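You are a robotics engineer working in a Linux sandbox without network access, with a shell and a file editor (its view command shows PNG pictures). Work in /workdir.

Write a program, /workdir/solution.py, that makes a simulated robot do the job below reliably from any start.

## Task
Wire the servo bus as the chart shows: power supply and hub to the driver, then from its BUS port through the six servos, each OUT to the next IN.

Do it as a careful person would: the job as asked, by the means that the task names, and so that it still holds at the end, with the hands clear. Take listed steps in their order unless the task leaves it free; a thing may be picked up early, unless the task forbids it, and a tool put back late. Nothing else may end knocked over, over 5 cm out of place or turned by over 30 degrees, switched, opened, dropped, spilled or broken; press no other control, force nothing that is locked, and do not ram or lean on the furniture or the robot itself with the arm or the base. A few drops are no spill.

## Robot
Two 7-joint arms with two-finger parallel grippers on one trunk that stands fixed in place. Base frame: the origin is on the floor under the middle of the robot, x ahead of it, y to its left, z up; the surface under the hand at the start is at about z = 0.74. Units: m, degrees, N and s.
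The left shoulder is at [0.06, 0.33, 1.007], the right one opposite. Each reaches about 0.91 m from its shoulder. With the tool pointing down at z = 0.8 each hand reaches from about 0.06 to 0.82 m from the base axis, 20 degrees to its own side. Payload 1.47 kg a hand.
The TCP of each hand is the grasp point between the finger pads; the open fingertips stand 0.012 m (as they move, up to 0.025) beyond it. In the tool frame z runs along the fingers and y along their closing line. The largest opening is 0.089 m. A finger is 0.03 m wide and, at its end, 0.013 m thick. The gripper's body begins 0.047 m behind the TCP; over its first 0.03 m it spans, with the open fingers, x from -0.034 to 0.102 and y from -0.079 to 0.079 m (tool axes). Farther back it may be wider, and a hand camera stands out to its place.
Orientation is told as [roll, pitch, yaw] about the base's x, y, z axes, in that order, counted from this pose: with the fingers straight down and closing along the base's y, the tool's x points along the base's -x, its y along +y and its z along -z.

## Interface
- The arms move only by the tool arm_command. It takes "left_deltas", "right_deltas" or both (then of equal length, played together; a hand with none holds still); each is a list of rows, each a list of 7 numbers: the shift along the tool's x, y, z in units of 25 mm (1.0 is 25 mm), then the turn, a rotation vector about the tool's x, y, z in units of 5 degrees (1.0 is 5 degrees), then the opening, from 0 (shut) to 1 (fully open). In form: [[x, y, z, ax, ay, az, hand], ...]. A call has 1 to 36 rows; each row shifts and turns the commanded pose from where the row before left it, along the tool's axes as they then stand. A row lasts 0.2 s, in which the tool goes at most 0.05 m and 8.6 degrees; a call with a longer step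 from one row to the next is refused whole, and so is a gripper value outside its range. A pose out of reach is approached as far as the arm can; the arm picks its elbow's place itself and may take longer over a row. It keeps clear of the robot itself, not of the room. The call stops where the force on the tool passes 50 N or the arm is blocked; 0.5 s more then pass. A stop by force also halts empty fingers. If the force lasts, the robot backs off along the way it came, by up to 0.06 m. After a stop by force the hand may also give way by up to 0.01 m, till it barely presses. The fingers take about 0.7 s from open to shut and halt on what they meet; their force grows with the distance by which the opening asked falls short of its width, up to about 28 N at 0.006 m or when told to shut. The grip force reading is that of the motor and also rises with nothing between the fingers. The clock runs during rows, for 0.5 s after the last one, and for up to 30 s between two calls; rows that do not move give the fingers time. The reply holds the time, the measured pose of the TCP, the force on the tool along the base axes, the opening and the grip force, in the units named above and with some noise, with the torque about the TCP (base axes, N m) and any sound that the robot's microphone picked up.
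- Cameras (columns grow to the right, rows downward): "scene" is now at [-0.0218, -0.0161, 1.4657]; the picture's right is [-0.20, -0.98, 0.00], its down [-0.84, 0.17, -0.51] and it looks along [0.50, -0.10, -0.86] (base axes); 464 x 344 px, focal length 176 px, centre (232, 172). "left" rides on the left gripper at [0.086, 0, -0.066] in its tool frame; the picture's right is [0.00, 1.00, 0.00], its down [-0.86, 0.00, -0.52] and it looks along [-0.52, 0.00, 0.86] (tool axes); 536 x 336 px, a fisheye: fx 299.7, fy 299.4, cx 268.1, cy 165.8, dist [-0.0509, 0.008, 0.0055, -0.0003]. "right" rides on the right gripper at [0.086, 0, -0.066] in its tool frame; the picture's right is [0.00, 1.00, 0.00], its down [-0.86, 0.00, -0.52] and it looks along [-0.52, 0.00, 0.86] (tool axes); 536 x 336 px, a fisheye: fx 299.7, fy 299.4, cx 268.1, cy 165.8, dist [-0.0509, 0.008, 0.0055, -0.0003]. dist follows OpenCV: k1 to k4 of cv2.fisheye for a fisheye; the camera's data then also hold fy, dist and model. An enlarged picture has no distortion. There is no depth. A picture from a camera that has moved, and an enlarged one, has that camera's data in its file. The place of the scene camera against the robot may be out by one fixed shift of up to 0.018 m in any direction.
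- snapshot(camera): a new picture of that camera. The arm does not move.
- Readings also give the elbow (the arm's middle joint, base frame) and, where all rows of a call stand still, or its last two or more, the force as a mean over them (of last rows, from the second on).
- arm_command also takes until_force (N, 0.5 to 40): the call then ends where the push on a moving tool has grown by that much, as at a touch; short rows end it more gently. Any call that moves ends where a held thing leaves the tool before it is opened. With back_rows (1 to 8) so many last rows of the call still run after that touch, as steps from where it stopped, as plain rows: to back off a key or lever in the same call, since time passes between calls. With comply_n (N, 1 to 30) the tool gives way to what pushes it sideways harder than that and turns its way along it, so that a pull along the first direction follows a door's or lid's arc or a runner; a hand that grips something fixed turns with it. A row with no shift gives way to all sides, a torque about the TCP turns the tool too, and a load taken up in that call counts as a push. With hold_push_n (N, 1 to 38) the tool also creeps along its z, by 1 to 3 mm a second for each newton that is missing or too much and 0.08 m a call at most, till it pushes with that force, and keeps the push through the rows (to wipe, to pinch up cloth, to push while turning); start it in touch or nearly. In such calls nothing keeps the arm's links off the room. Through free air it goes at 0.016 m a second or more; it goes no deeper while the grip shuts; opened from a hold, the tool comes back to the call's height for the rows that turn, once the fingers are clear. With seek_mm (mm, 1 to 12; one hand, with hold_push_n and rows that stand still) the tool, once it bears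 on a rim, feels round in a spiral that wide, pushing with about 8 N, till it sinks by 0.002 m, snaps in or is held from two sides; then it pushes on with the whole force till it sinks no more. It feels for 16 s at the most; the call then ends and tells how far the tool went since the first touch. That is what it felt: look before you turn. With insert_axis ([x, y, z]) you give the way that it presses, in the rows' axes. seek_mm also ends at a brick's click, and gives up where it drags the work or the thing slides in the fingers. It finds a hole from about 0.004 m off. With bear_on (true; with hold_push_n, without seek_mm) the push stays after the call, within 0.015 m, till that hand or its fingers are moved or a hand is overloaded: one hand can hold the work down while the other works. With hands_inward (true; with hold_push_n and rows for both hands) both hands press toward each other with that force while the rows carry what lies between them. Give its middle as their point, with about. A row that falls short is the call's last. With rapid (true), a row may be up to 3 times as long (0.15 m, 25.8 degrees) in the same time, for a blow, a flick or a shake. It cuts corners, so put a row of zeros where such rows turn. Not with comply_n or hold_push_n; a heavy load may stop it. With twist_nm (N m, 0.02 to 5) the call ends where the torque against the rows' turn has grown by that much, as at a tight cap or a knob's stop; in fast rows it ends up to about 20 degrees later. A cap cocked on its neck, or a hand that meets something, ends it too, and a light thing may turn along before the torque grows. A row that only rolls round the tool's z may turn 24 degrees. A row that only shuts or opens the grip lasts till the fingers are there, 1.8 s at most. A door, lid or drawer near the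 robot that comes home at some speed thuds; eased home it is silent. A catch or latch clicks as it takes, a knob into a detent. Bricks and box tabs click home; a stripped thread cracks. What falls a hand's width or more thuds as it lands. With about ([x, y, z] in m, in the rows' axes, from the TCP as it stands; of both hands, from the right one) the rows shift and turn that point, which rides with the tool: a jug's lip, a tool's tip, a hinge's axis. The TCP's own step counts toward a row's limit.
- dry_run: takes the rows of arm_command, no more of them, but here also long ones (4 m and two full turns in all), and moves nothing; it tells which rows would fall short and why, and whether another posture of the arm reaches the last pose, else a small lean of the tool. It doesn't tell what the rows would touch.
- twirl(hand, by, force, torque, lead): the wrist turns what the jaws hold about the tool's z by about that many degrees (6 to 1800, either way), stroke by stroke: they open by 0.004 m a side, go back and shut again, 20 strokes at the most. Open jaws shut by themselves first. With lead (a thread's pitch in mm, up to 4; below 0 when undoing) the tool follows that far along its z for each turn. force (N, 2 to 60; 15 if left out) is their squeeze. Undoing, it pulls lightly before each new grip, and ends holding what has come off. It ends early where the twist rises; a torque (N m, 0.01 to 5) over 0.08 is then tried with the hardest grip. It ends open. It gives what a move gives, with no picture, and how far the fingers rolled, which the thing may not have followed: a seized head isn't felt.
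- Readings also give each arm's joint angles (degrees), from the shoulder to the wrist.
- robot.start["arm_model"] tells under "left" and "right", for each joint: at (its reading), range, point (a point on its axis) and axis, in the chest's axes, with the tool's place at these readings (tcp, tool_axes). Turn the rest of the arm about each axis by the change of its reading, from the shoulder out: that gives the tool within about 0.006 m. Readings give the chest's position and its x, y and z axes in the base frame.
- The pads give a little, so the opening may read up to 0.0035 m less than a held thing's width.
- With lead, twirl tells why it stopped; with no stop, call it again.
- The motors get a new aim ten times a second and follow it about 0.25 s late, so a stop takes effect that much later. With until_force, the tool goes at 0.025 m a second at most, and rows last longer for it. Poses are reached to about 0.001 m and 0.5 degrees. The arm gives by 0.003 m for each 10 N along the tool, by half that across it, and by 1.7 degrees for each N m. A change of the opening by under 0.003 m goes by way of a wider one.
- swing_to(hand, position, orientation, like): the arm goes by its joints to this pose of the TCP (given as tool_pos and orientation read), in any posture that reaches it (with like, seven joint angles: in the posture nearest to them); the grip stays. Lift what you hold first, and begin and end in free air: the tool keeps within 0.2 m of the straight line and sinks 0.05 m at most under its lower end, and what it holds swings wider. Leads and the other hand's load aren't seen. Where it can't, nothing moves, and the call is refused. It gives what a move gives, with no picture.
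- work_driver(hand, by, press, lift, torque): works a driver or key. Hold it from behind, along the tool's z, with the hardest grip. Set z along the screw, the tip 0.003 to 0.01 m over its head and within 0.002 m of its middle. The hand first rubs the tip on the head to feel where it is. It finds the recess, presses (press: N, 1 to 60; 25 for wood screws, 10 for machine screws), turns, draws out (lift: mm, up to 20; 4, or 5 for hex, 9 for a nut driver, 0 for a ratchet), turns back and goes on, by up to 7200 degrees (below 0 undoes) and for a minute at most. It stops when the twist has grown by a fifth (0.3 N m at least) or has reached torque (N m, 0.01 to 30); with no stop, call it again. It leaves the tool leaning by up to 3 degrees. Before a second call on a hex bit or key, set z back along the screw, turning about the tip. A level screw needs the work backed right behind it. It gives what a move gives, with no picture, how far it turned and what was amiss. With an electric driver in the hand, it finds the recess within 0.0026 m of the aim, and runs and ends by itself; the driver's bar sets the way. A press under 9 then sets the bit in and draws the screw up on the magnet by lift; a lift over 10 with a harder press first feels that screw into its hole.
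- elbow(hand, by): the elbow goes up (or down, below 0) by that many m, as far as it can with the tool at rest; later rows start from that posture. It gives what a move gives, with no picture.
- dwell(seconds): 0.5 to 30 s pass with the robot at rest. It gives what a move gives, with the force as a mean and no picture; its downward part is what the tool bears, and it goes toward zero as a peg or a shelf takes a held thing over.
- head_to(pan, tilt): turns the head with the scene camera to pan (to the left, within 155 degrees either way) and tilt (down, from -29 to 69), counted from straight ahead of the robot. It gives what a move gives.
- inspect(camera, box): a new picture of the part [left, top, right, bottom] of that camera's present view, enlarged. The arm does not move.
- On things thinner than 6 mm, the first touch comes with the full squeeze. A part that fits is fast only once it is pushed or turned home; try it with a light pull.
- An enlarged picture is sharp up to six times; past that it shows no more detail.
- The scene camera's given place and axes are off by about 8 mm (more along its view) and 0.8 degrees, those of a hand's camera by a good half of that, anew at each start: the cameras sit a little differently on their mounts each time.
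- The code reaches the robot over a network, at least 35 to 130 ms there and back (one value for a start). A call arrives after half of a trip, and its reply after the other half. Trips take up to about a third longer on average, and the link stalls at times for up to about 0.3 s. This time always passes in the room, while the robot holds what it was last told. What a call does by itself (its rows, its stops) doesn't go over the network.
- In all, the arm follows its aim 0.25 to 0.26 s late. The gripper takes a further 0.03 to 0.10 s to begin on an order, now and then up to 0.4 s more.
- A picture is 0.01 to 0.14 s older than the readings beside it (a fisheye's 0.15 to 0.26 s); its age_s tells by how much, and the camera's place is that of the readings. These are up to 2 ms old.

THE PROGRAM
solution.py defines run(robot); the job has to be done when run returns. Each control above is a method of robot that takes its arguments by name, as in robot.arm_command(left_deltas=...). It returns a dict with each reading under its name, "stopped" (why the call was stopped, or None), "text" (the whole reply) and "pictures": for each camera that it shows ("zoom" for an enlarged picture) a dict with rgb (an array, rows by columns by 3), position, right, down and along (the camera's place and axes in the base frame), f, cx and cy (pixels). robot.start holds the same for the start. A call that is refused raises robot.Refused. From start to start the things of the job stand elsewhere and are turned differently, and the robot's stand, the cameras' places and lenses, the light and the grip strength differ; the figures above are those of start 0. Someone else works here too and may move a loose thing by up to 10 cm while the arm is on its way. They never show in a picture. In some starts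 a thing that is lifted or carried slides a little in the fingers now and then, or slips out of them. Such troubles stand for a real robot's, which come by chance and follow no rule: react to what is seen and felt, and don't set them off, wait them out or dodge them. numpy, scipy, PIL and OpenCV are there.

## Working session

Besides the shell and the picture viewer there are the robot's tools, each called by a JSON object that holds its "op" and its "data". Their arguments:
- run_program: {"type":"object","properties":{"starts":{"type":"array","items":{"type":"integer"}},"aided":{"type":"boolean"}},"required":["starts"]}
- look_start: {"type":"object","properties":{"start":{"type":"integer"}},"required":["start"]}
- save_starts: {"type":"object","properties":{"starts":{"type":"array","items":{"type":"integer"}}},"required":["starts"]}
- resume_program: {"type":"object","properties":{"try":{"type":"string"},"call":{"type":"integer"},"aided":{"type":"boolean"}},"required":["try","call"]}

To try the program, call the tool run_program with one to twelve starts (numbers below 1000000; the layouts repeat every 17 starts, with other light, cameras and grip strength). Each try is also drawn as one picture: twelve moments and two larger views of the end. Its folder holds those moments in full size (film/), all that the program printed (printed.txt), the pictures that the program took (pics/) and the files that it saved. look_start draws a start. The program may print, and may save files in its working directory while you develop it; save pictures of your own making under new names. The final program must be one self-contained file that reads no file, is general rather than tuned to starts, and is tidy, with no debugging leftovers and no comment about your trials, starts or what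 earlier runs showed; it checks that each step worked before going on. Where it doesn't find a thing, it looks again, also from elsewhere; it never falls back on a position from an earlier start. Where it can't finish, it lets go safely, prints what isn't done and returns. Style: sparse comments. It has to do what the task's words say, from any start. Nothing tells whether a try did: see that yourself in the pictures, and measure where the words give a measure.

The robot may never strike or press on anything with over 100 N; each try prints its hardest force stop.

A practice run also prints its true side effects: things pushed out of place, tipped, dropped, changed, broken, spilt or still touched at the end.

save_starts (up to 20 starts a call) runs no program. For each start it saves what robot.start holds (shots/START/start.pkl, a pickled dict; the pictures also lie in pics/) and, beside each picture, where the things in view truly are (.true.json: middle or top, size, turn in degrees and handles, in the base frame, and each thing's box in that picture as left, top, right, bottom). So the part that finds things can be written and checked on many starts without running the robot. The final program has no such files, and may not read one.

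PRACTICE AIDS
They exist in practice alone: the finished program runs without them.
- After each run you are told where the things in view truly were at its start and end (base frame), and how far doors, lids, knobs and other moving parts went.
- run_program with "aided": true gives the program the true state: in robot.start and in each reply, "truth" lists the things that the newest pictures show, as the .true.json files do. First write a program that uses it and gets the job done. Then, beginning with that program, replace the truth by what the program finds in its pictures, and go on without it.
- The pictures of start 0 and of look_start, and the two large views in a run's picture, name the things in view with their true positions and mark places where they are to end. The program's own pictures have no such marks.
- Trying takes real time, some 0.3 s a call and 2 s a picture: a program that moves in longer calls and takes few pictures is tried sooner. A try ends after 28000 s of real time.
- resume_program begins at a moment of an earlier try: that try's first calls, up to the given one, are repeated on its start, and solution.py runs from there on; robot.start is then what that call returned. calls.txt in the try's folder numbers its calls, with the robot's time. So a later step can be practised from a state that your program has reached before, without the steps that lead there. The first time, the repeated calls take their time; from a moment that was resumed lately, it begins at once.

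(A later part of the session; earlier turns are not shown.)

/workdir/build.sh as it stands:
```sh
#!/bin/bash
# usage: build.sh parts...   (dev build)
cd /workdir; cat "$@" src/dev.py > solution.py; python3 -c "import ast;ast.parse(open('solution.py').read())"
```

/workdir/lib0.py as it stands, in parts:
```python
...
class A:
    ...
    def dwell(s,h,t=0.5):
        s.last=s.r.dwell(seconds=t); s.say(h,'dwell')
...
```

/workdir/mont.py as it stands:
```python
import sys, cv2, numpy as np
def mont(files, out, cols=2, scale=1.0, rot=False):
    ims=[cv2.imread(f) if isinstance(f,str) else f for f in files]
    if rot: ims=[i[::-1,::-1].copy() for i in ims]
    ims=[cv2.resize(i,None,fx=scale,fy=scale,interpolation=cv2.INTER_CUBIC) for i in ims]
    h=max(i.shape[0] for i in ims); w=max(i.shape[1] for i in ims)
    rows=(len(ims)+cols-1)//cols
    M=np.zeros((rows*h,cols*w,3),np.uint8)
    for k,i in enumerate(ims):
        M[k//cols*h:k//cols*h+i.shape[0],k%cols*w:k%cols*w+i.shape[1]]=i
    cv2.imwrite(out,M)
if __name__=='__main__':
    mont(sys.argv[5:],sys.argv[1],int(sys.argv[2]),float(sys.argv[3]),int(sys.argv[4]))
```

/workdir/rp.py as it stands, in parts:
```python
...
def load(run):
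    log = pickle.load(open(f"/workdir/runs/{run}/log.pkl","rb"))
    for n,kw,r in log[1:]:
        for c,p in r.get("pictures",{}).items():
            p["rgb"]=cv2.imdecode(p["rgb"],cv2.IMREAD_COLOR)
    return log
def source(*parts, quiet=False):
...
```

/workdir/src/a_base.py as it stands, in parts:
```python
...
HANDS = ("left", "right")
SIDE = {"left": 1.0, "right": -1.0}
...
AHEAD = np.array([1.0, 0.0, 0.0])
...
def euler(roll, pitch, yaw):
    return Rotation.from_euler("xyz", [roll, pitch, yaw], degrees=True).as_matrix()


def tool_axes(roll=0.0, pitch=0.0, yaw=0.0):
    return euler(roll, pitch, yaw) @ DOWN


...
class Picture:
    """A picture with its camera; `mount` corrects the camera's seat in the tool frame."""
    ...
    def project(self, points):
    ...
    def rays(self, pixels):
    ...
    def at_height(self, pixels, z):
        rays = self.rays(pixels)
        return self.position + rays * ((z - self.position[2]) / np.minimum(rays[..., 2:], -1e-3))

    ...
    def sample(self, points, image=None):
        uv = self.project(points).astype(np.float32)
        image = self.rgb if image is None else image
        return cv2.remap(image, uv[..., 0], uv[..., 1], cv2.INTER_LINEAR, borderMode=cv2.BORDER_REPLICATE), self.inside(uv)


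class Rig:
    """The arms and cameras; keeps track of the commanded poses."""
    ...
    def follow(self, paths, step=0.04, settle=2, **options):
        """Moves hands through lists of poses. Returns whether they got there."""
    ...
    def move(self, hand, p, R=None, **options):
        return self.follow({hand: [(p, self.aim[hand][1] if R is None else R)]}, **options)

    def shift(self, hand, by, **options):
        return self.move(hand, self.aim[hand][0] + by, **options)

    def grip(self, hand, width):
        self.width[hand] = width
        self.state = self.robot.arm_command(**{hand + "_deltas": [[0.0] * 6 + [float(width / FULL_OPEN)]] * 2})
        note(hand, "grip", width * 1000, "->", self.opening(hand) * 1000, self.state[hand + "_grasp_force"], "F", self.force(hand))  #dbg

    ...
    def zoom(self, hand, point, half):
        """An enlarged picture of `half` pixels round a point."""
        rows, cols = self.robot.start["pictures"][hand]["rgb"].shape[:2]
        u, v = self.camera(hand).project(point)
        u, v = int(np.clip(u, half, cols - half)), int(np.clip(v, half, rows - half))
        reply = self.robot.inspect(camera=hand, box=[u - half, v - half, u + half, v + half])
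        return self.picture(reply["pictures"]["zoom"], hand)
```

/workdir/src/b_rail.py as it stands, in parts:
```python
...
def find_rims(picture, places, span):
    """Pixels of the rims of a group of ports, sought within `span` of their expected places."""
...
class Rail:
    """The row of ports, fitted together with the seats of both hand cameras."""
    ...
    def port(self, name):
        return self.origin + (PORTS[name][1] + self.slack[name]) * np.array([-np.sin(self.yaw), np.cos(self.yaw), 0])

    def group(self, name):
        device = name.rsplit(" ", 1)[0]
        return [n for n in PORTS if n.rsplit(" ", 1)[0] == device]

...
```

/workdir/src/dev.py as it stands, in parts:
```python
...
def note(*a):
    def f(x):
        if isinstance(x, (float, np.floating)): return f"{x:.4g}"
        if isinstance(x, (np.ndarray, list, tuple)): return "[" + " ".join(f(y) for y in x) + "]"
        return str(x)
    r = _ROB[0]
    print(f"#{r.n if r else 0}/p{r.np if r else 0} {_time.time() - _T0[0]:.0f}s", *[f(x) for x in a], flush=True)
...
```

View /workdir/tmp/m.png

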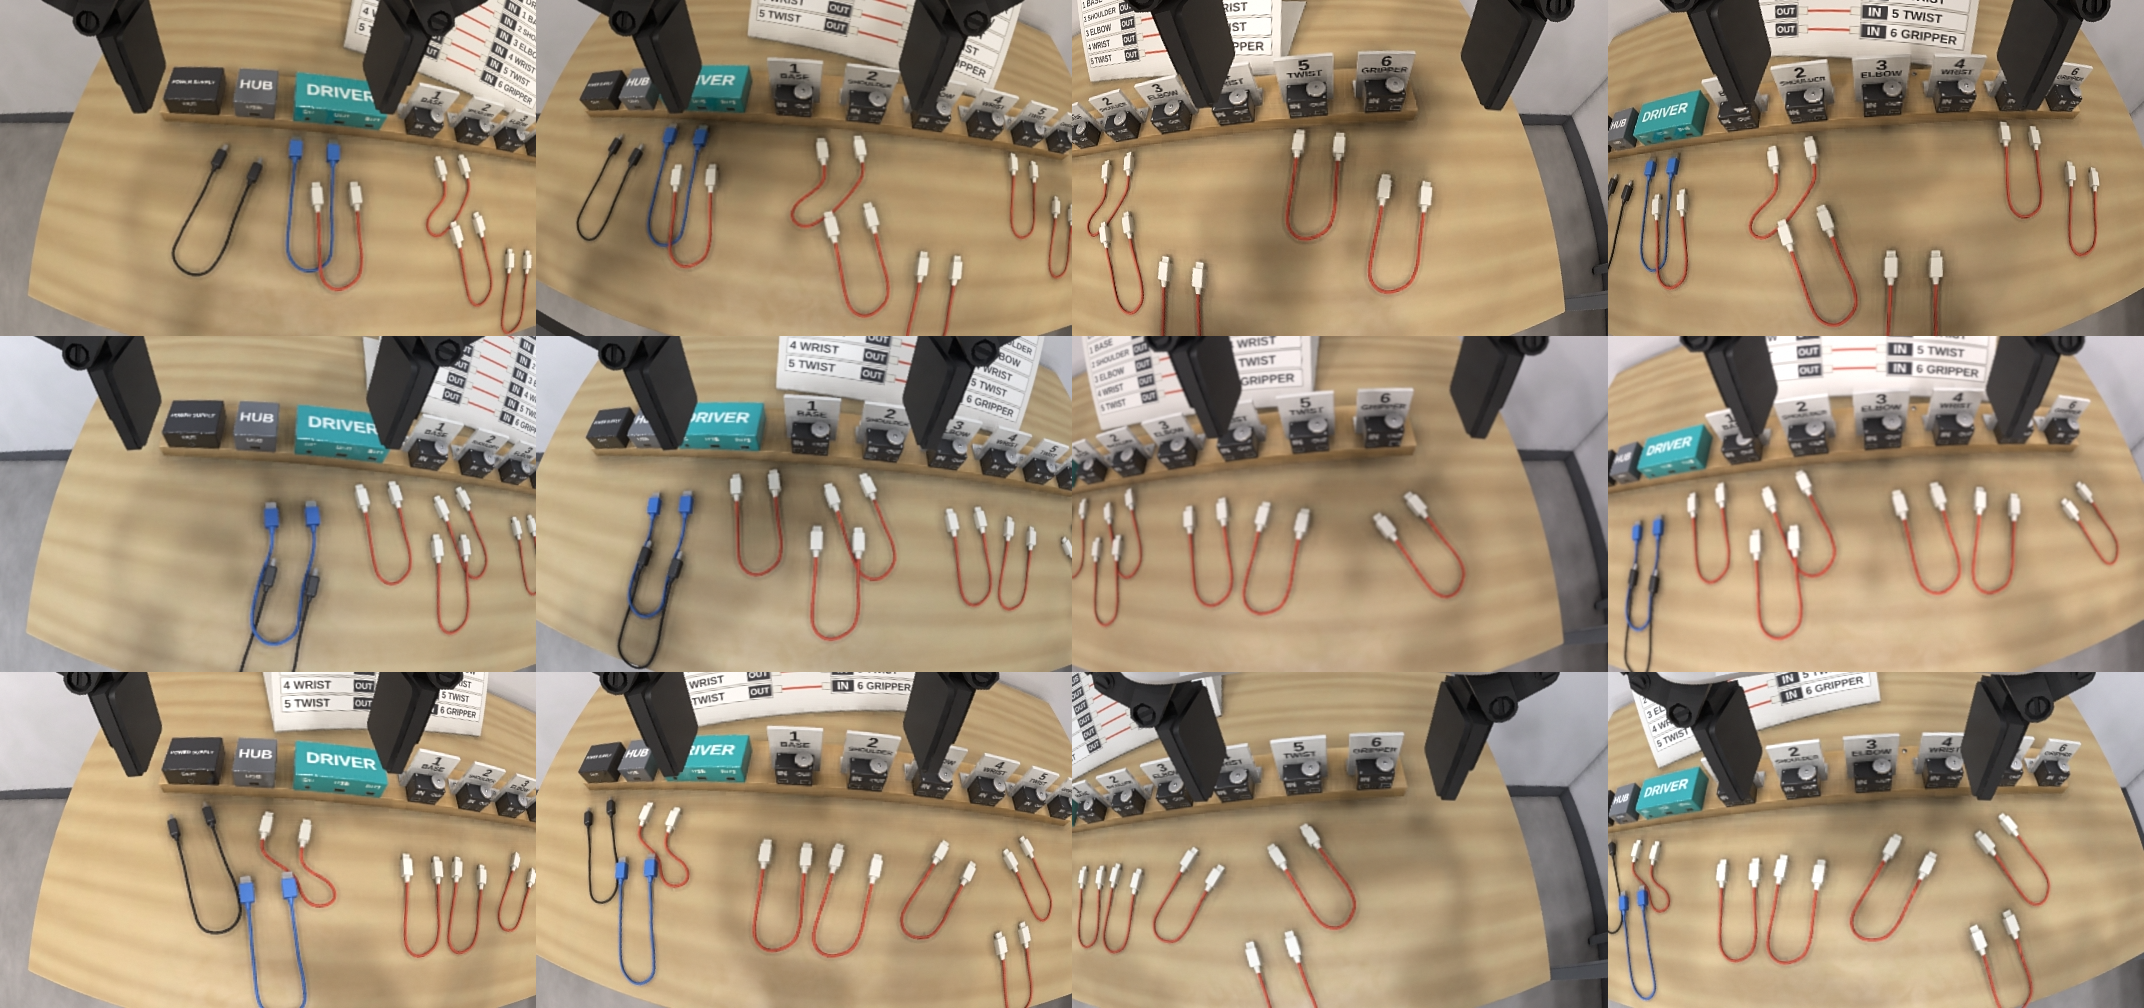

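```bash
cd /workdir && ls runs/005_start0/pics runs/006_start0/pics runs/006_start0/film | head -120 | tr '\n' ' '; cat kin0.py; python3 - <<'EOF'
import pickle
s=pickle.load(open('/workdir/shots/0/start.pkl','rb'))
for h in ('left','right'):
    m=s['arm_model'][h]
    print(h, m)
EOF
```

```text
runs/005_start0/pics: 000_left.json 000_left.png 000_right.json 000_right.png 000_scene.json 000_scene.png 024_left.json 024_left.png 027_zoom.json 027_zoom.png 030_left.json 030_left.png 031_zoom.json 031_zoom.png 037_left.json 037_left.png 038_zoom.json 038_zoom.png 059_zoom.json 059_zoom.png 067_left.json 067_left.png 068_zoom.json 068_zoom.png  runs/006_start0/film: 00_0s.png 01_12s.png 02_31s.png 03_41s.png 04_58s.png 05_69s.png 06_88s.png 07_99s.png 08_118s.png 09_132s.png 10_156s.png 11_165s.png  runs/006_start0/pics: 000_left.json 000_left.png 000_right.json 000_right.png 000_scene.json 000_scene.png 011_zoom.json 011_zoom.png 106_zoom.json 106_zoom.png 109_zoom.json 109_zoom.png 120_zoom.json 120_zoom.png import pickle,numpy as np
from lib0 import *
st=pickle.load(open('shots/0/start.pkl','rb'))
class Kin:
    def __init__(s,h):
        m=st['arm_model'][h]; s.at=np.radians(m['at']); s.rng=np.radians(m['range']); c=np.array(st['chest position'])
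        s.pt=np.array(m['point'])+c; s.ax=np.array(m['axis']); s.ax/=np.linalg.norm(s.ax,axis=1)[:,None]
        s.tcp=np.array(m['tcp'])+c; s.R=np.array(m['tool_axes']).T
        s.K=[np.array([[0,-a[2],a[1]],[a[2],0,-a[0]],[-a[1],a[0],0]]) for a in s.ax]
    def fk(s,q):
        R=np.eye(3); t=np.zeros(3); A=[];P=[]
        for i in range(7):
            A.append(R@s.ax[i]); P.append(R@s.pt[i]+t)
            d=q[i]-s.at[i]; Q=np.eye(3)+np.sin(d)*s.K[i]+(1-np.cos(d))*s.K[i]@s.K[i]
            t=t+R@(s.pt[i]-Q@s.pt[i]); R=R@Q
        p=R@s.tcp+t; A=np.array(A);P=np.array(P)
        return p,R@s.R,np.vstack([np.cross(A,p-P).T,A.T*0.3]),P
    def ik(s,p,R,q,n=80,m=np.radians(3)):
        q=q.copy(); lo,hi=s.rng[:,0]+m,s.rng[:,1]-m
        for i in range(n):
            pp,RR,J,P=s.fk(q); e=np.r_[p-pp,0.3*Rot.from_matrix(R@RR.T).as_rotvec()]
            if np.linalg.norm(e)<3e-4: return q,True,P
            free=np.ones(7,bool)
            for k in range(3):
                Jf=J*free; d=Jf.T@np.linalg.solve(Jf@Jf.T+2e-4*np.eye(6),e)
                bad=((q<=lo)&(d<0))|((q>=hi)&(d>0))
                if not bad.any(): break
                free&=~bad
            d*=min(1,0.3/abs(d).max()); q=np.clip(q+d,lo,hi)
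        return q,False,P
if __name__=='__main__':
    k=Kin('left')
    q=np.radians([47.6, 28.5, -15.4, 109.3, 12.2, 45.8, -155.1]); p,R,_,P=k.fk(q); print(p,R2rpy(R),P[3])
    for pitch in (0,-10):
      for name,q0 in (('A',np.radians([30,10,-20,100,0,60,-150])),('B',np.radians([-30,10,20,100,0,60,150]))):
        print('pitch',pitch,name)
        for x in (0.35,0.5,0.6,0.66,0.72):
            line=f'{x}: '
            for y in (-0.15,-0.05,0.05,0.15,0.25,0.35,0.45,0.52):
                ok=[yaw for yaw in range(-120,121,10) if k.ik(np.array([x,y,0.78]),rpy2R([0,pitch,yaw]),np.r_[q0[:6],np.clip(q0[6]+np.radians(yaw),-3,3)],40)[1]]
                line+=f'{y}:[{min(ok)},{max(ok)}] ' if ok else f'{y}:-- '
            print(line)
left {'at': [62.84, -23.28, -23.25, 113.64, -8.98, 87.96, -138.4], 'range': [[-175.0, 175.0], [-116.0, 118.0], [-175.0, 175.0], [-3.0, 181.0], [-175.0, 175.0], [-95.0, 178.0], [-175.0, 175.0]], 'point': [[0.06, 0.33, 0.0], [0.06, 0.33, 0.0], [0.0071, 0.433, 0.2691], [0.0458, 0.4031, 0.2882], [0.3117, 0.1829, 0.3525], [0.3117, 0.1829, 0.3525], [0.3685, 0.1324, 0.2555]], 'axis': [[0.0, 0.0, -1.0], [0.8898, 0.4564, 0.0], [0.1804, -0.3517, -0.9186], [0.652, 0.742, -0.156], [-0.747, 0.6639, 0.0357], [0.6643, 0.7475, 0.0], [0.0, -0.0001, 1.0]], 'slides': [False, False, False, False, False, False, False], 'tcp': [0.3685, 0.1325, 0.1057], 'tool_axes': [[-1.0, 0.0004, 0.0], [0.0004, 1.0, 0.0001], [0.0, 0.0001, -1.0]]}
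right {'at': [83.53, -17.48, -49.78, 114.2, -13.57, 77.63, -141.92], 'range': [[-175.0, 175.0], [-116.0, 118.0], [-175.0, 175.0], [-3.0, 181.0], [-175.0, 175.0], [-95.0, 178.0], [-175.0, 175.0]], 'point': [[0.06, -0.33, 0.0], [0.06, -0.33, 0.0], [0.0501, -0.4174, 0.2795], [0.0936, -0.3898, 0.2897], [0.3809, -0.188, 0.2899], [0.3809, -0.188, 0.2899], [0.4408, -0.1411, 0.1929]], 'axis': [[0.0, 0.0, 1.0], [-0.9936, 0.1127, 0.0], [-0.0338, -0.2984, 0.9538], [-0.5596, 0.7964, 0.2293], [0.7692, 0.6021, -0.2142], [-0.6164, 0.7874, 0.0001], [0.0, 0.0001, -1.0]], 'slides': [False, False, False, False, False, False, False], 'tcp': [0.4408, -0.1411, 0.0431], 'tool_axes': [[-1.0, 0.0005, 0.0], [0.0005, 1.0, 0.0001], [0.0, 0.0001, -1.0]]}
```

View /workdir/runs/006_start0/film.png

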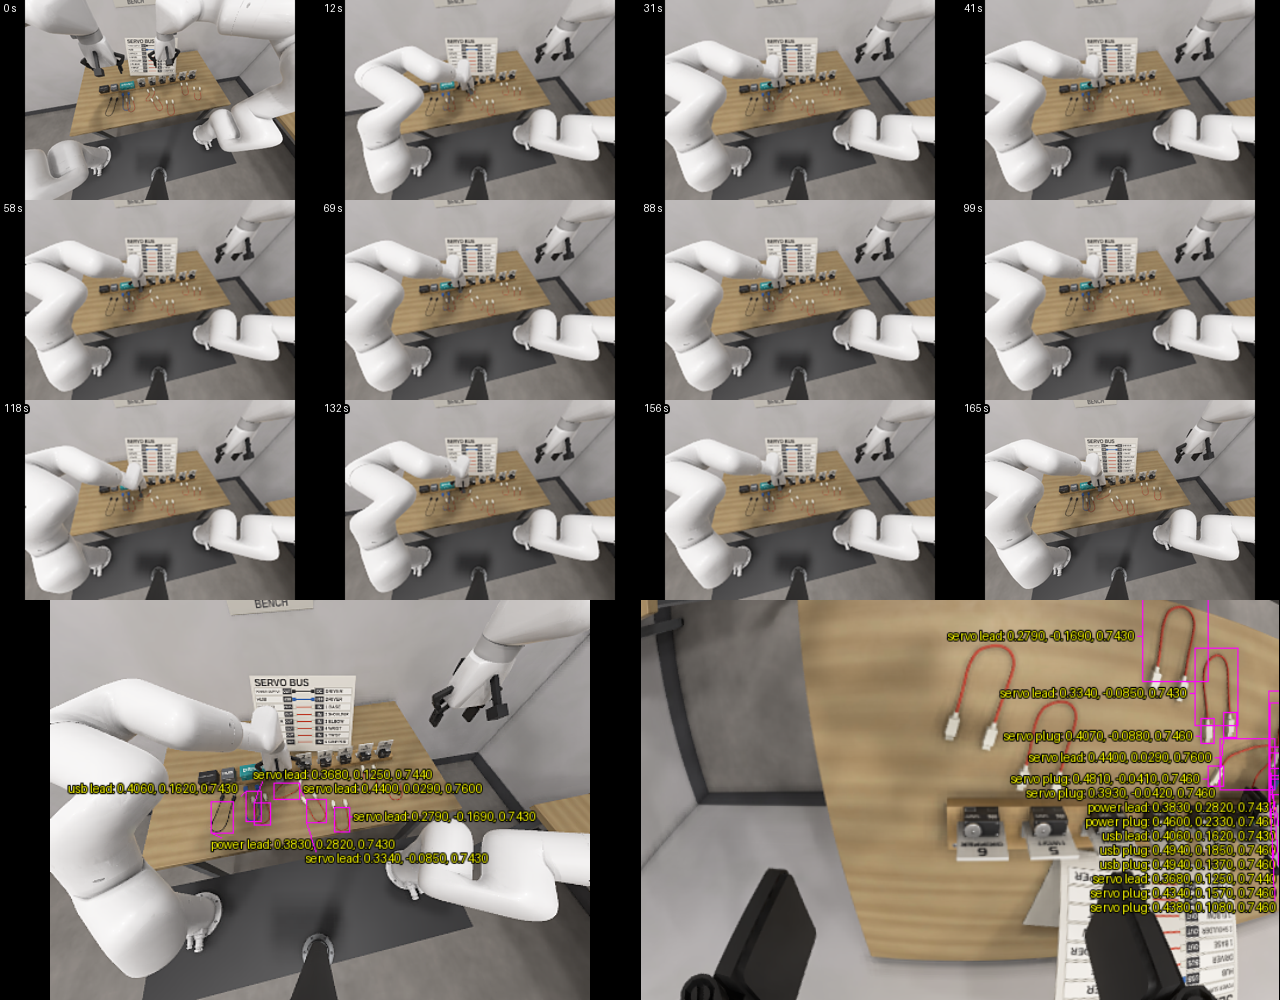

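```bash
cd /workdir && python3 mont.py tmp/m.png 4 0.8 1 runs/005_start0/pics/027_zoom.png runs/005_start0/pics/031_zoom.png runs/005_start0/pics/038_zoom.png runs/005_start0/pics/067_left.png runs/006_start0/pics/011_zoom.png runs/006_start0/pics/106_zoom.png runs/006_start0/pics/109_zoom.png runs/006_start0/pics/120_zoom.png; cat geo6.py | head -80
```

```text
from geo2 import *
from scipy.ndimage import distance_transform_edt as edt
from scipy.spatial import ConvexHull
he=pickle.load(open('tmp/he0.pkl','rb'))['left']
i_=np.arange(120)+0.5; ph=np.arccos(1-2*i_/120); th=np.pi*(1+5**.5)*i_
SPH=np.vstack([np.c_[np.cos(th)*np.sin(ph),np.sin(th)*np.sin(ph),np.cos(ph)],np.eye(3),-np.eye(3)])
def box(c,s,r):
    pts=[]
    for sx in(-1,1):
        for sy in(-1,1):
            for sz in(-1,1):
                sg=np.array([sx,sy,sz]); d=SPH[(SPH*sg>=0).all(1)]
                pts.append(np.array(c)+sg*(np.array(s)/2-r)+r*d)
    return np.vstack(pts)
def cone(x0,r0,x1,r1):
    a=np.linspace(0,2*np.pi,24,endpoint=False)
    return np.vstack([np.c_[np.full(24,x),r*np.cos(a),r*np.sin(a)] for x,r in((x0,r0),(x1,r1))])
def parts(v,kind):
    L,W,H,r,Ln,Wn,Hn,Lc,r0,r1=v*1e-3
    return [box([0,0,0],[L,W,H],r),box([L/2+Ln/2-0.001,0,0],[Ln+0.002,Wn,Hn],0.0002 if kind!='dc' else 0.0022),cone(-L/2,r0,-L/2-Lc,r1)]
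def hulls(c,pose,pp):
    R=Rot.from_rotvec(pose[3:]).as_matrix()
    out=[]
    for p in pp:
        uv=project(c,p@R.T+pose[:3]); out.append(uv[ConvexHull(uv).vertices])
    return out
def sdpoly(h,q):
    a=h; b=np.roll(h,-1,0); e=b-a; d=q[:,None]-a
    t=np.clip((d*e).sum(2)/((e*e).sum(1)+1e-12),0,1); dist=np.linalg.norm(d-t[...,None]*e,axis=2).min(1)
    ins=((e[:,0]*d[...,1]-e[:,1]*d[...,0])>0).all(1)
    return np.where(ins,-dist,dist)
for kind,ids,p0,yaw,v0,thr in (('servo',range(20,24),[0.437,0.108,0.746],7,[22,13,12,1,7,10,5,8,3.5,2.5],0.17),('usb',range(24,28),[0.493,0.185,0.746],-1,[22,16,12,1,9,12,4.5,8,3.5,2.5],0.8),('dc',range(28,32),[0.459,0.233,0.7465],-17,[22,13,13,2,9,5.5,5.5,8,3.5,2.5],0.17)):
    cs=[corrected(log[i],he) for i in ids]; pose=np.r_[p0,0,0,np.radians(yaw)]; v=np.array(v0,float)
    for it,gate in enumerate((25,12,6,4,3)):
        Q=[]
        for c in cs:
            L=np.log(c['rgb'].astype(np.float32)+2); br=L[...,2]-L[...,0]; br-=np.median(br)
            br=cv2.GaussianBlur(br,(0,0),0.7)
            m=cv2.resize(br,None,fx=3,fy=3,interpolation=cv2.INTER_LINEAR)>thr
            q=np.vstack([k[:,0] for k in cv2.findContours(m.astype(np.uint8),cv2.RETR_LIST,cv2.CHAIN_APPROX_NONE)[0]])[::9]/3-1/3
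            d=np.min([sdpoly(h,q) for h in hulls(c,pose,parts(v,kind))],0); Q.append(q[abs(d)<gate])
        def res(x):
            vv=v0 if it==0 else x[6:]
            pp=parts(np.array(vv,float),kind)
            return np.concatenate([np.min([sdpoly(h,q) for h in hulls(c,x[:6]*[1e-3,1e-3,1e-3,.1,.1,.1],pp)],0) for c,q in zip(cs,Q)]+[(x[6:]-v0)*0.5])
        r=least_squares(res,np.r_[pose/[1e-3,1e-3,1e-3,.1,.1,.1],v],loss='cauchy',f_scale=gate/4,diff_step=None,max_nfev=15)
        pose=r.x[:6]*[1e-3,1e-3,1e-3,.1,.1,.1]; v=r.x[6:]
    print(kind,pose[:3].round(5),np.degrees(pose[3:]).round(2),v.round(2),np.median(abs(r.fun)))
    ims=[]
    for c in cs:
        im=c['rgb'][:,:,::-1].copy()
        for h in hulls(c,pose,parts(v,kind)): cv2.polylines(im,[(h*16).astype(np.int32)],True,(0,255,0),1,cv2.LINE_AA,4)
        ims.append(im)
    mont(ims,f'tmp/fit_{kind}.png',4,0.75)
mont([f'tmp/fit_{k}.png' for k in('servo','usb','dc')],'tmp/a.png',1)
```

View /workdir/tmp/m.png

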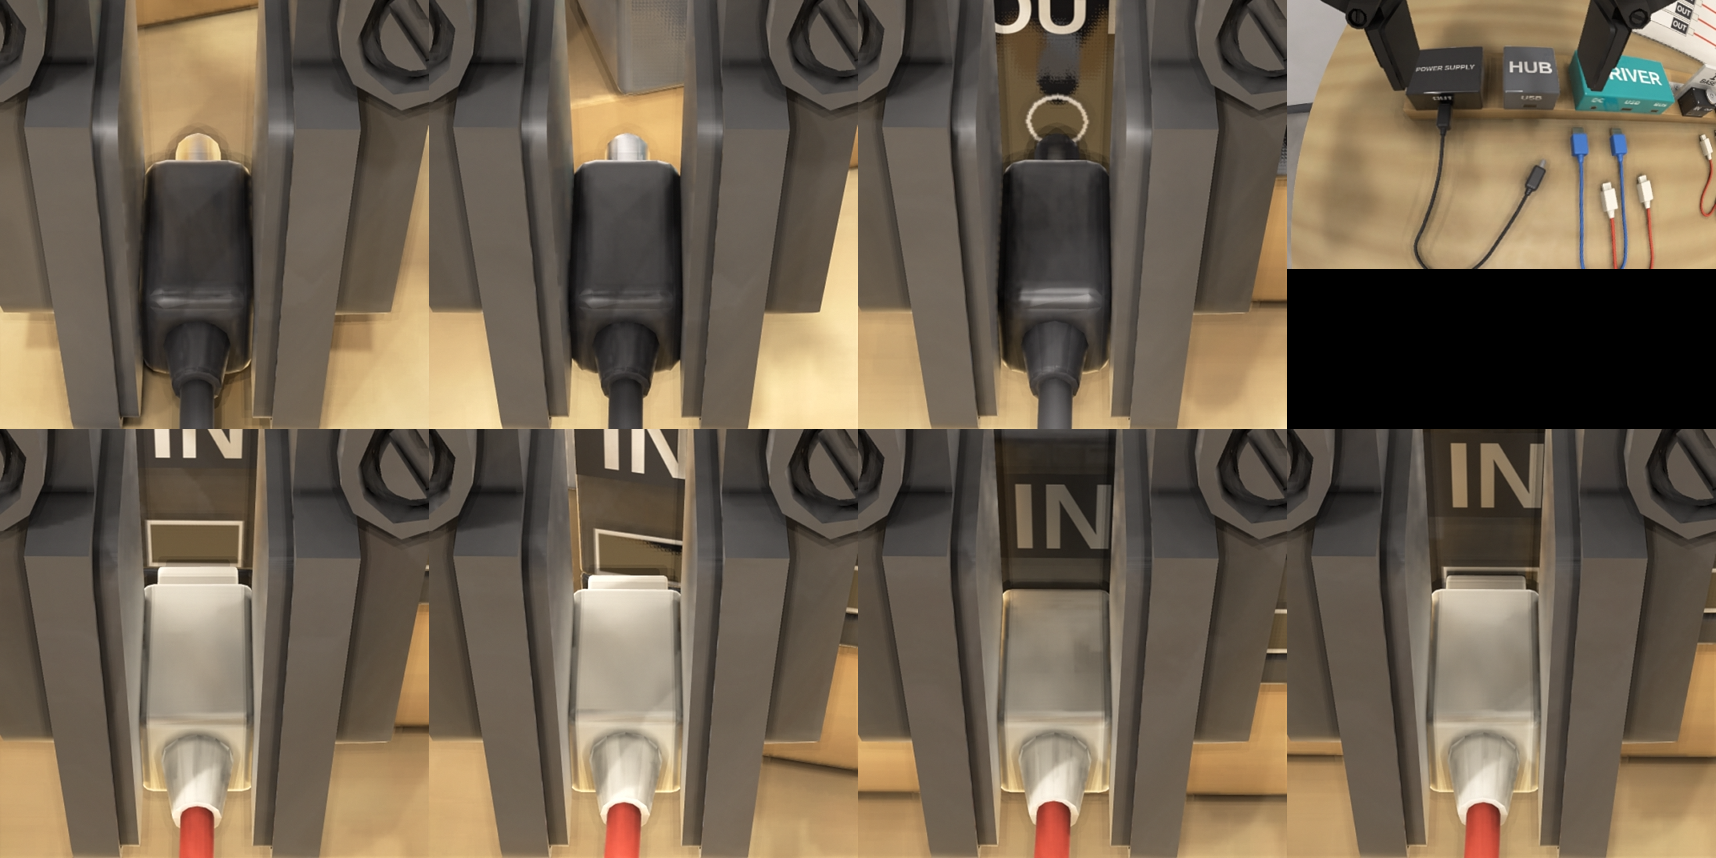

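```bash
cd /workdir && cat > src/z_geo.py <<'EOF'


def run(robot):
    rig = Rig(robot)
    rig.mount = {"left": np.array([4.2, -0.5, -4.8, 5, 2, 3]) * 1e-3, "right": np.array([-7.8, 4.9, 9.9, 9.5, 0.5, 7.3]) * 1e-3}
    rig.follow({h: [([0.36, SIDE[h] * 0.40, 1.08], tool_axes(yaw=SIDE[h] * 15))] for h in HANDS})
    rail = Rail(rig, np.array([0.5243, 0.135, 0.7743]))
    hand = "left"; name = "servo 1 IN"
    for n, roll, pitch, yaw, q, half, span in [(name, 0, -20, 0, (-0.055, 0, 0.035), 60, 0.004), (name, 0, -35, 25, (-0.07, 0, 0.08), 60, 0.004), (name, 0, -30, -25, (-0.07, 0, 0.08), 50, 0.004), (name, 0, -3, -20, (-0.055, 0, 0.085), 50, 0.004),
                  (name, 0, -8, 30, (-0.06, 0, 0.09), 50, 0.004)]:
        names = rail.group(n); T = np.mean([rail.port(k) for k in names], 0); R = tool_axes(roll, pitch, yaw)
        rig.move(hand, T - R @ q, R)
        for k in range(2):
            p = rig.zoom(hand, T, half); note("cam", p.position * 1000)
            find_rims(p, {n: rail.port(n) for n in names}, span)
            rig.state = robot.dwell(seconds=1.5); note(rig.state["left_joint angles"])
    C = np.array([0.42, 0.08, 0.95])
    rig.width["left"] = 0.028
    rig.move("left", C, tool_axes(yaw=40))
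    R = tool_axes(0, -59, 40); look = euler(0, 0, 40) @ AHEAD
    rig.move("right", C + [0, 0, 0.05] - 0.33 * look - R @ [0.086, 0, -0.066], R)
    rig.zoom("right", C + [0, 0, 0.05], 110)
    rig.move("left", C, tool_axes(yaw=125))
    rig.zoom("right", C + [0, 0, 0.05], 110)
    rig.grip("left", 0.013)
    rig.move("left", C, tool_axes(yaw=40))
    rig.zoom("right", C + [0, 0, 0.03], 60)
    rig.move("left", [0.36, 0.40, 1.08], tool_axes(yaw=15))
    R = tool_axes(0, -35, 60); T = rail.port("servo 6 OUT") + [0.02, 0.03, 0.02]
    rig.move("right", T - R @ [-0.045, 0, 0.15] + [0, 0, 0.1], R)
    rig.move("right", T - R @ [-0.045, 0, 0.15], R)
    rig.zoom("right", T, 100)
    rig.shift("right", [0, 0, 0.1])
    R = tool_axes(0, 10, 0)
    rig.move("right", T - R @ [-0.03, 0, 0.2], R)
    rig.zoom("right", T, 100)
EOF
./build.sh src/a_base.py src/b_rail.py src/z_geo.py
```

```text
(no output)
```

{"op": "run_program", "data": {"starts": [0]}}

```text
start 0: the program ran to its end; ended at 62 s after 41 calls; force stops 0; side effects: none; picture: runs/008_start0/film.png
truly, at the start (base frame, m): power lead middle [0.383, 0.282, 0.743]; power plug middle [0.474, 0.279, 0.746], turned -107.0 degrees; power plug middle [0.46, 0.233, 0.746], turned -107.0 degrees; usb lead middle [0.406, 0.162, 0.743]; usb plug middle [0.494, 0.185, 0.746], turned -91.0 degrees; usb plug middle [0.494, 0.137, 0.746], turned -91.0 degrees; servo lead middle [0.368, 0.125, 0.744]; servo plug middle [0.434, 0.157, 0.746], turned -83.0 degrees; servo plug middle [0.438, 0.108, 0.746], turned -83.0 degrees; servo lead middle [0.43, -0.034, 0.743]; servo plug middle [0.487, -0.025, 0.746], turned -80.0 degrees; servo plug middle [0.496, -0.072, 0.746], turned -80.0 degrees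; servo lead middle [0.334, -0.085, 0.743]; servo plug middle [0.393, -0.042, 0.746], turned -73.0 degrees; servo plug middle [0.407, -0.088, 0.746], turned -73.0 degrees; servo lead middle [0.279, -0.169, 0.743]
truly, at the end (base frame, m): power lead middle [0.383, 0.282, 0.743]; power plug middle [0.474, 0.279, 0.746], turned -107.0 degrees; power plug middle [0.46, 0.233, 0.746], turned -107.0 degrees; usb lead middle [0.406, 0.162, 0.743]; usb plug middle [0.494, 0.185, 0.746], turned -91.0 degrees; usb plug middle [0.494, 0.137, 0.746], turned -91.0 degrees; servo lead middle [0.368, 0.125, 0.744]; servo plug middle [0.434, 0.157, 0.746], turned -83.0 degrees; servo plug middle [0.438, 0.108, 0.746], turned -83.0 degrees; servo lead middle [0.43, -0.034, 0.743]; servo plug middle [0.487, -0.025, 0.746], turned -80.0 degrees; servo plug middle [0.496, -0.072, 0.746], turned -80.0 degrees; servo lead middle [0.334, -0.085, 0.743]; servo plug middle [0.393, -0.042, 0.746], turned -73.0 degrees; servo plug middle [0.407, -0.088, 0.746], turned -73.0 degrees; servo lead middle [0.279, -0.169, 0.743]
```

```bash
cd /workdir && cut -c1-150 runs/008_start0/printed.txt | head -75; cat > t5.py <<'EOF'
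from rp import *
from mont import mont
S=source("a_base","b_rail",quiet=True)
log=load("008_start0")
mount={"left": np.array([4.2, -0.5, -4.8, 5, 2, 3]) * 1e-3, "right": np.array([-7.8, 4.9, 9.9, 9.5, 0.5, 7.3]) * 1e-3}
pics=[]
for n,kw,r in log[1:]:
    if "left_tool_pos" in r: st=r
    if n=="inspect" and kw["camera"]=="right":
        pics.append((S.Picture(r["pictures"]["zoom"],S.tool_axes(*st["right_orientation"]),mount["right"]),np.array(st["left_tool_pos"]),S.tool_axes(*st["left_orientation"])))
ims=[]
for k,(p,P,R) in enumerate(pics[:3]):
    res=0.00035
    z,y=np.mgrid[-0.17:0.04:res,-0.11:0.11:res]
    ax=R[:,1] if k!=1 else R[:,0]
    im,_=p.sample(P+z[...,None]*R[:,2]+y[...,None]*ax); im=np.ascontiguousarray(im[...,::-1])
    im=(255*(im/255.)**0.6).astype(np.uint8)
    for v in np.arange(-0.16,0.04,0.02): cv2.line(im,(0,int((v+0.17)/res)),(im.shape[1],int((v+0.17)/res)),(0,255,0) if abs(v)>1e-6 else (0,0,255),1)
    for v in np.arange(-0.10,0.11,0.02): cv2.line(im,(int((v+0.11)/res),0),(int((v+0.11)/res),im.shape[0]),(0,255,0) if abs(v)>1e-6 else (0,0,255),1)
    ims.append(im)
ims+=[p.rgb[::-1,::-1,::-1].copy() for p,_,_ in pics[3:]]
mont(ims,"tmp/m.png",3)
pickle.dump([p.data|{"position":p.position,"right":p.axes[:,0],"down":p.axes[:,1],"along":p.axes[:,2]} for p,_,_ in pics[3:]],open("tmp/railpics.pkl","wb"))
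EOF
python3 t5.py
```

```text
#1/p0 2s left at [0.3622 0.3991 1.078] [0 0.2 15.2] off [2.2 -0.9 -2.3] F [0.15 0.06 -0.11] open 0.0888 
#1/p0 2s right at [0.3603 -0.3978 1.079] [-0.1 0 -14.7] off [0.3 2.2 -1.2] F [-0.64 -0.66 -0.06] open 0.0886 
#2/p0 4s left at [0.4613 0.0157 0.787] [-0.1 -19.8 -0.2] off [0.6538 0.7 -1.378] F [0.52 -0.35 -0.05] open 0.0888 
#3/p1 7s cam [352 15.33 823.9]
#3/p1 7s rim servo 1 IN [0 0.1838 0.1396] 0.8707
#3/p1 7s rim servo 1 OUT [0 0.09753 0.02202] 0.867
#4/p1 8s [68.5 20.6 -28.2 132.9 -14.9 14.4 -123]
#5/p2 10s cam [352 15.33 824]
#5/p2 10s rim servo 1 IN [0 0.09997 0.1258] 0.8728
#5/p2 10s rim servo 1 OUT [0 0.008401 0.002652] 0.8723
#6/p2 11s [68.5 20.6 -28.2 132.9 -14.9 14.4 -123]
#7/p2 13s left at [0.4304 -0.0278 0.8005] [0 -35.1 24.9] off [-0.3448 0.8255 0.8182] F [-0.14 -0.22 -0.03] open 0.0888 
#8/p3 15s cam [326.4 -76.76 807]
#8/p3 15s rim servo 1 IN [0 0.3268 0.2627] 0.8274
#8/p3 15s rim servo 1 OUT [0 0.299 0.09538] 0.8418
#9/p3 16s [100.2 31.4 -48.1 124.9 -24.2 30.2 -76.7]
#10/p4 18s cam [326.3 -76.65 807]
#10/p4 18s rim servo 1 IN [0 0.2961 0.3907] 0.8341
#10/p4 18s rim servo 1 OUT [0 0.2527 0.2373] 0.8293
#11/p4 19s [100.2 31.4 -48.1 124.9 -24.2 30.2 -76.7]
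#12/p4 20s left at [0.432 0.0574 0.809] [0.1 -30 -25.1] off [-1.106 -0.1246 0.418] F [-0.04 0.05 0.06] open 0.0888 
#13/p5 22s cam [328.8 105 825.9]
#13/p5 22s rim servo 1 IN [0 0.0003239 0.5528] 0.8539
#13/p5 22s rim servo 1 OUT [0 -0.05385 0.4834] 0.8383
#14/p5 24s [87.1 16.5 -60.1 146.6 -63 -12.1 -107.8]
#15/p6 26s cam [328.9 104.8 826]
#15/p6 26s rim servo 1 IN [0 0.09179 0.3914] 0.8639
#15/p6 26s rim servo 1 OUT [0 0.0341 0.3175] 0.8403
#16/p6 28s [87.1 16.5 -60.1 146.6 -63 -12.1 -107.8]
#17/p6 31s left at [0.4676 0.0351 0.856] [-0.2 -3.1 -19.9] off [-0.9075 -0.2068 -0.305] F [-0.34 0.35 0.19] open 0.0888 
#18/p7 33s cam [378.9 66.76 922.6]
#18/p7 33s rim servo 1 IN [0 0.2532 0.0284] 0.866
#18/p7 33s rim servo 1 OUT [0 0.2096 -0.132] 0.8477
#19/p7 34s [36.5 12.5 -0.4 121.8 -0.9 42.7 -163.1]
#20/p8 36s cam [378.9 66.76 922.5]
#20/p8 36s rim servo 1 IN [0 0.05857 0.0887] 0.8708
#20/p8 36s rim servo 1 OUT [0 0.01254 -0.06327] 0.846
#21/p8 37s [36.5 12.5 -0.4 121.8 -0.9 42.7 -163.1]
#22/p8 39s left at [0.4602 -0.0224 0.8549] [0.1 -8.3 30] off [-1.797 -1.429 -0.1737] F [-0.03 0.02 0.14] open 0.0888 
#23/p9 41s cam [374.4 -72.86 912.6]
#23/p9 41s rim servo 1 IN [0 0.5103 0.03359] 0.8371
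#23/p9 41s rim servo 1 OUT [0 0.5342 -0.1973] 0.8639
#24/p9 42s [48.7 18.2 -5.1 113.9 -8.8 46 -100.1]
#25/p10 44s cam [374.4 -72.76 912.6]
#25/p10 44s rim servo 1 IN [0 0.3482 -0.039] 0.8288
#25/p10 44s rim servo 1 OUT [0 0.3112 -0.2724] 0.8597
#26/p10 45s [48.7 18.2 -5.1 113.9 -8.8 46 -100.1]
#27/p10 47s left at [0.417 0.0788 0.9499] [0 0.2 39.8] off [-3 -1.2 -0.1] F [-0.63 0.4 0.03] open 0.0276 
#28/p10 49s right at [0.245 -0.0677 1.038] [0 -59.1 40.1] off [0.5266 -0.4157 -1.924] F [-0.31 0.76 0.45] open 0.0886 
#30/p11 54s left at [0.4206 0.0813 0.9506] [0.1 0.1 125.1] off [0.6 1.3 0.6] F [0 -0.03 0.05] open 0.0276 
#32/p12 58s left grip 13 -> 12.3 0.1 F [0.04 -0.22 -0.04]
#33/p12 60s left at [0.421 0.0812 0.9508] [0 0.2 39.9] off [1 1.2 0.8] F [0 -0.03 0.31] open 0.0123 
#35/p13 63s left at [0.3625 0.402 1.078] [0.1 0 15] off [2.5 2 -1.6] F [-0.22 0.97 0.24] open 0.0123 
#36/p13 65s right at [0.3382 -0.241 1.022] [-1.5 -49.7 48.8] off [-144.7 274.4 31.14] F [-0.5 -0.4 1.2] open 0.0886 
#37/p13 66s right at [0.3401 -0.2424 1.022] [-1.6 -49.6 48.8] off [-142.8 273 130.9] F [-0.5 0.3 0] open 0.0886 
#39/p14 69s right at [0.3414 -0.2427 1.124] [-1.5 -49.2 48.7] off [1.3 -0.3 1.8] F [-0.07 0.14 0.36] open 0.0886 
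#40/p14 71s right at [0.5472 -0.4062 0.9963] [-0.2 10.3 -0.2] off [-2.285 2.8 -0.171] F [0.54 -0.25 0.08] open 0.0886 
                                                                                                                                                      
```

View /workdir/tmp/m.png

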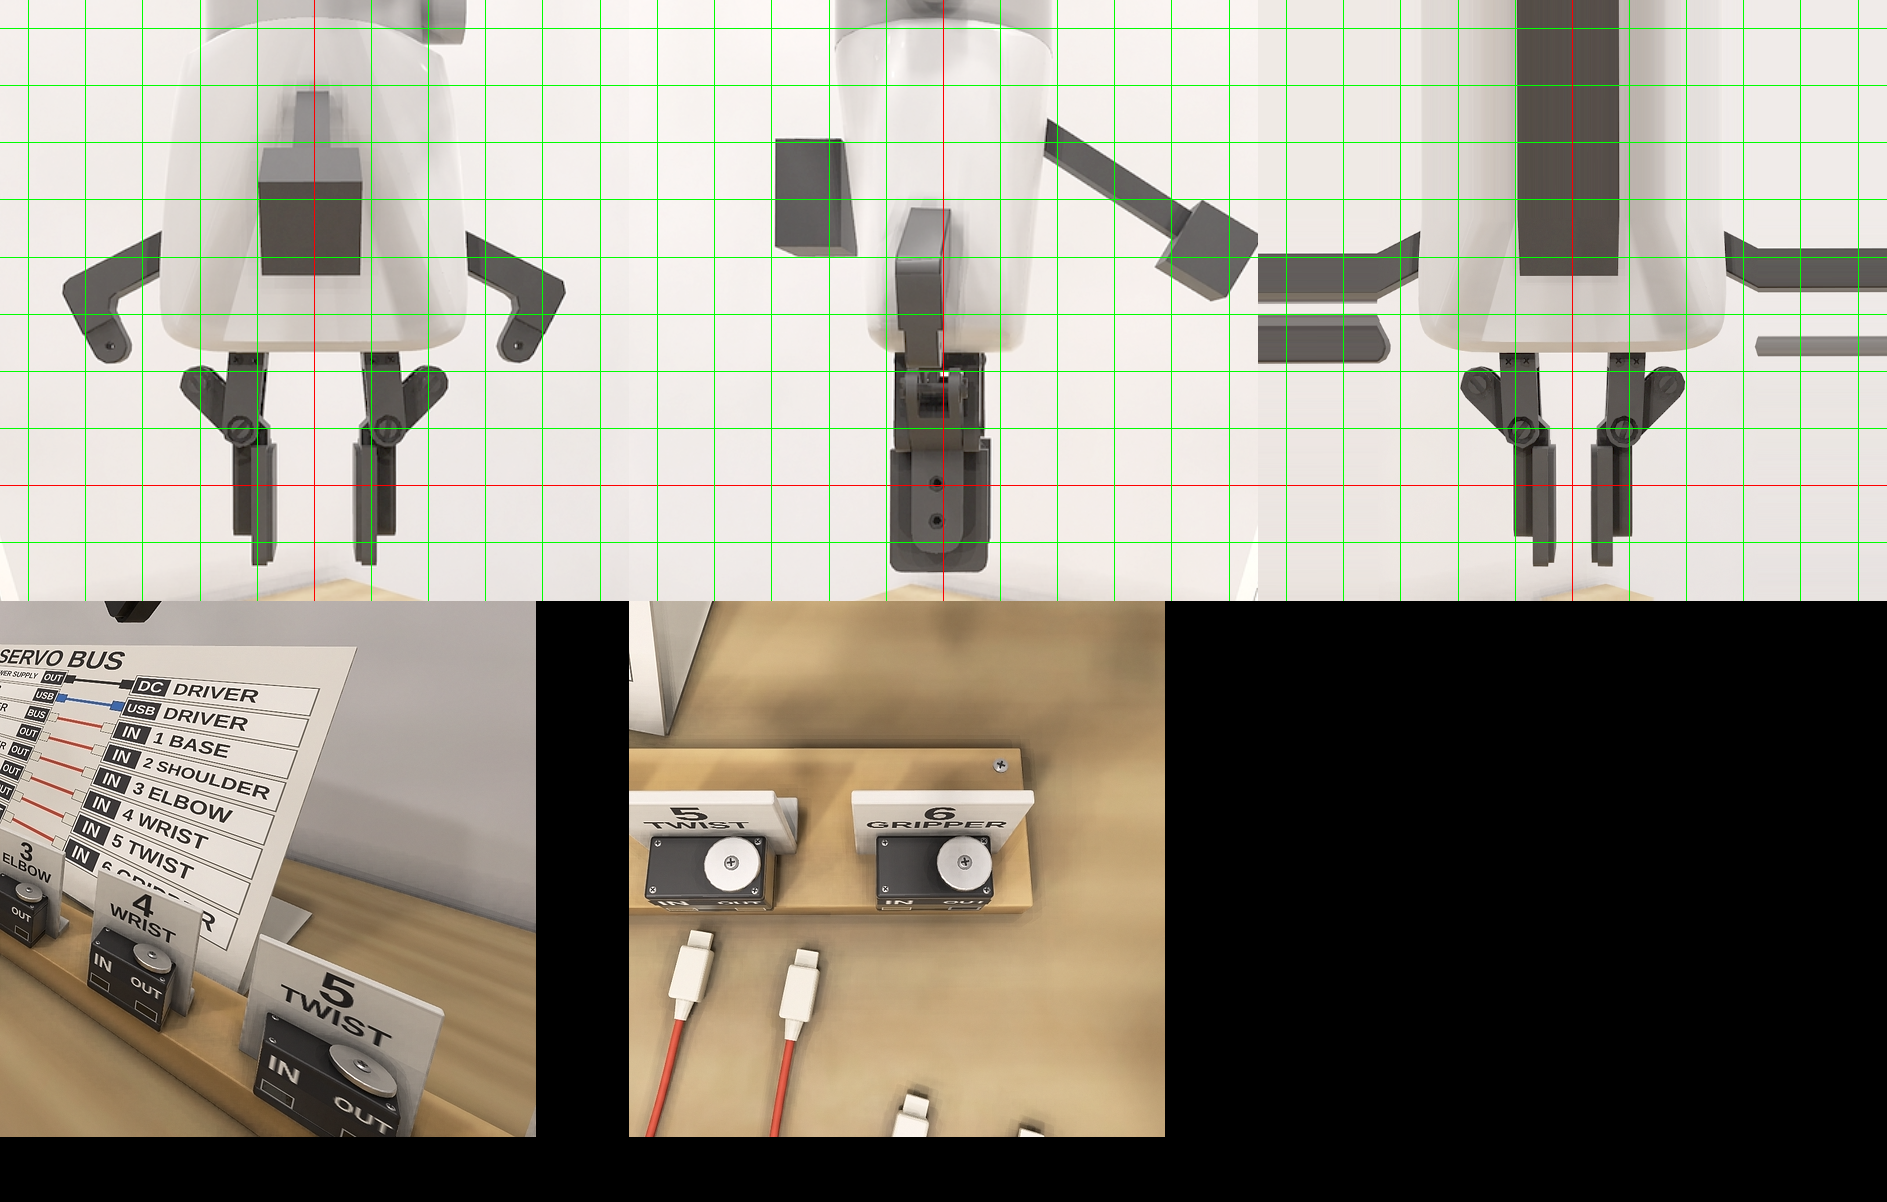

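```bash
cd /workdir && cat > t6.py <<'EOF'
from rp import *
S=source("a_base","b_rail",quiet=True)
A,B=[S.Picture(d) for d in pickle.load(open("tmp/railpics.pkl","rb"))]
O=np.array([0.5243,0.135,0.74])
def tri(*obs):
    M=np.zeros((3,3));b=np.zeros(3)
    for p,uv in obs:
        r=p.rays(535-np.array(uv,float)); Q=np.eye(3)-np.outer(r,r); M+=Q;b+=Q@p.position
    x=np.linalg.solve(M,b); return np.round((x-O)*1000,1),[np.round(535-p.project(x)-uv,1) for p,uv in obs]
print("plate corner",tri((A,(443,408)),(B,(144,191))))
print("horn",tri((A,(362,466)),(B,(102,261))))
print("servo screw front left",tri((A,(271,438)),(B,(24,289))))
print("chart foot",tri((A,(238,392)),(B,(39,134))))
print("rail front top",np.round((B.at_height(535-np.array([402.,305]),0.764)-O)*1000,1),"bottom",np.round((B.at_height(535-np.array([396.,312]),0.74)-O)*1000,1))
print("chart top right ray"); r=A.rays(535-np.array([356.,46]))
for x in (0.07,0.09,0.11,0.13,0.15): print(np.round((A.position+r*(O[0]+x-A.position[0])/r[0]-O)*1000))
# driver / supply heights from survey
log=load("007_start0"); ims=[]
for i in (5,17,19): ims.append(log[i][2]["pictures"]["zoom"]["rgb"][::-1,::-1,::-1].copy())
for run in ("007_start0","007_start1","007_start4"): ims.append(load(run)[3][2]["pictures"]["zoom"]["rgb"][:,:,::-1].copy())
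from mont import mont
mont(ims,"tmp/m.png",3)
mount=np.array([4.2, -0.5, -4.8, 5, 2, 3]) * 1e-3
out=[]
for i in (5,17,19):
    p=S.Picture(log[i][2]["pictures"]["zoom"],S.tool_axes(*log[i-1][2]["left_orientation"]),mount)
    z,y=np.mgrid[0.09:0:-0.0003,0.05:-0.05:-0.0003]; yc={5:0,17:0.105,19:0.185}[i]
    im,_=p.sample(O+np.stack([0*y,y+yc,z],-1)); im=np.ascontiguousarray(im[...,::-1])
    for v in np.arange(0,0.09,0.01): cv2.line(im,(0,int((0.09-v)/0.0003)),(30,int((0.09-v)/0.0003)),(0,255,0),1)
    out.append(im)
mont(out,"tmp/m2.png",3)
mont(["tmp/m.png","tmp/m2.png"],"tmp/m.png",1,0.8)
EOF
python3 t6.py; grep -l chart shots/*/pics/*scene.true.json | head -2; python3 -c "
import json,glob
for s in range(17):
    t=json.load(open(glob.glob(f'/workdir/shots/{s}/pics/*scene.true.json')[0]))
    t=t if isinstance(t,list) else t.get('things',t)
    print(s,[ (x.get('name'),x.get('middle') or x.get('top'),x.get('size')) for x in t if 'lead' not in x.get('name','') and 'plug' not in x.get('name','')])
" | cut -c1-400 | head -5
```

```text
plate corner (array([  28.5, -503.4,   99.4]), [array([-1.1, -0.8]), array([1. , 0.4])])
horn (array([  12.6, -483.6,   62.6]), [array([-1.2, -1.1]), array([1.2, 0.5])])
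servo screw front left (array([   3.2, -453.3,   58. ]), [array([0.4, 0.4]), array([-0.3, -0.1])])
chart foot (array([  86.1, -437.3,   13.4]), [array([2.2, 2.2]), array([-2.9, -1.2])])
rail front top [   1.7 -604.7   24. ] bottom [   2.2 -607.1    0. ]
chart top right ray
[  70. -458.  262.]
[  90. -458.  263.]
[ 110. -459.  263.]
[ 130. -460.  263.]
[ 150. -461.  263.]
0 []
1 []
2 []
3 []
4 []
```

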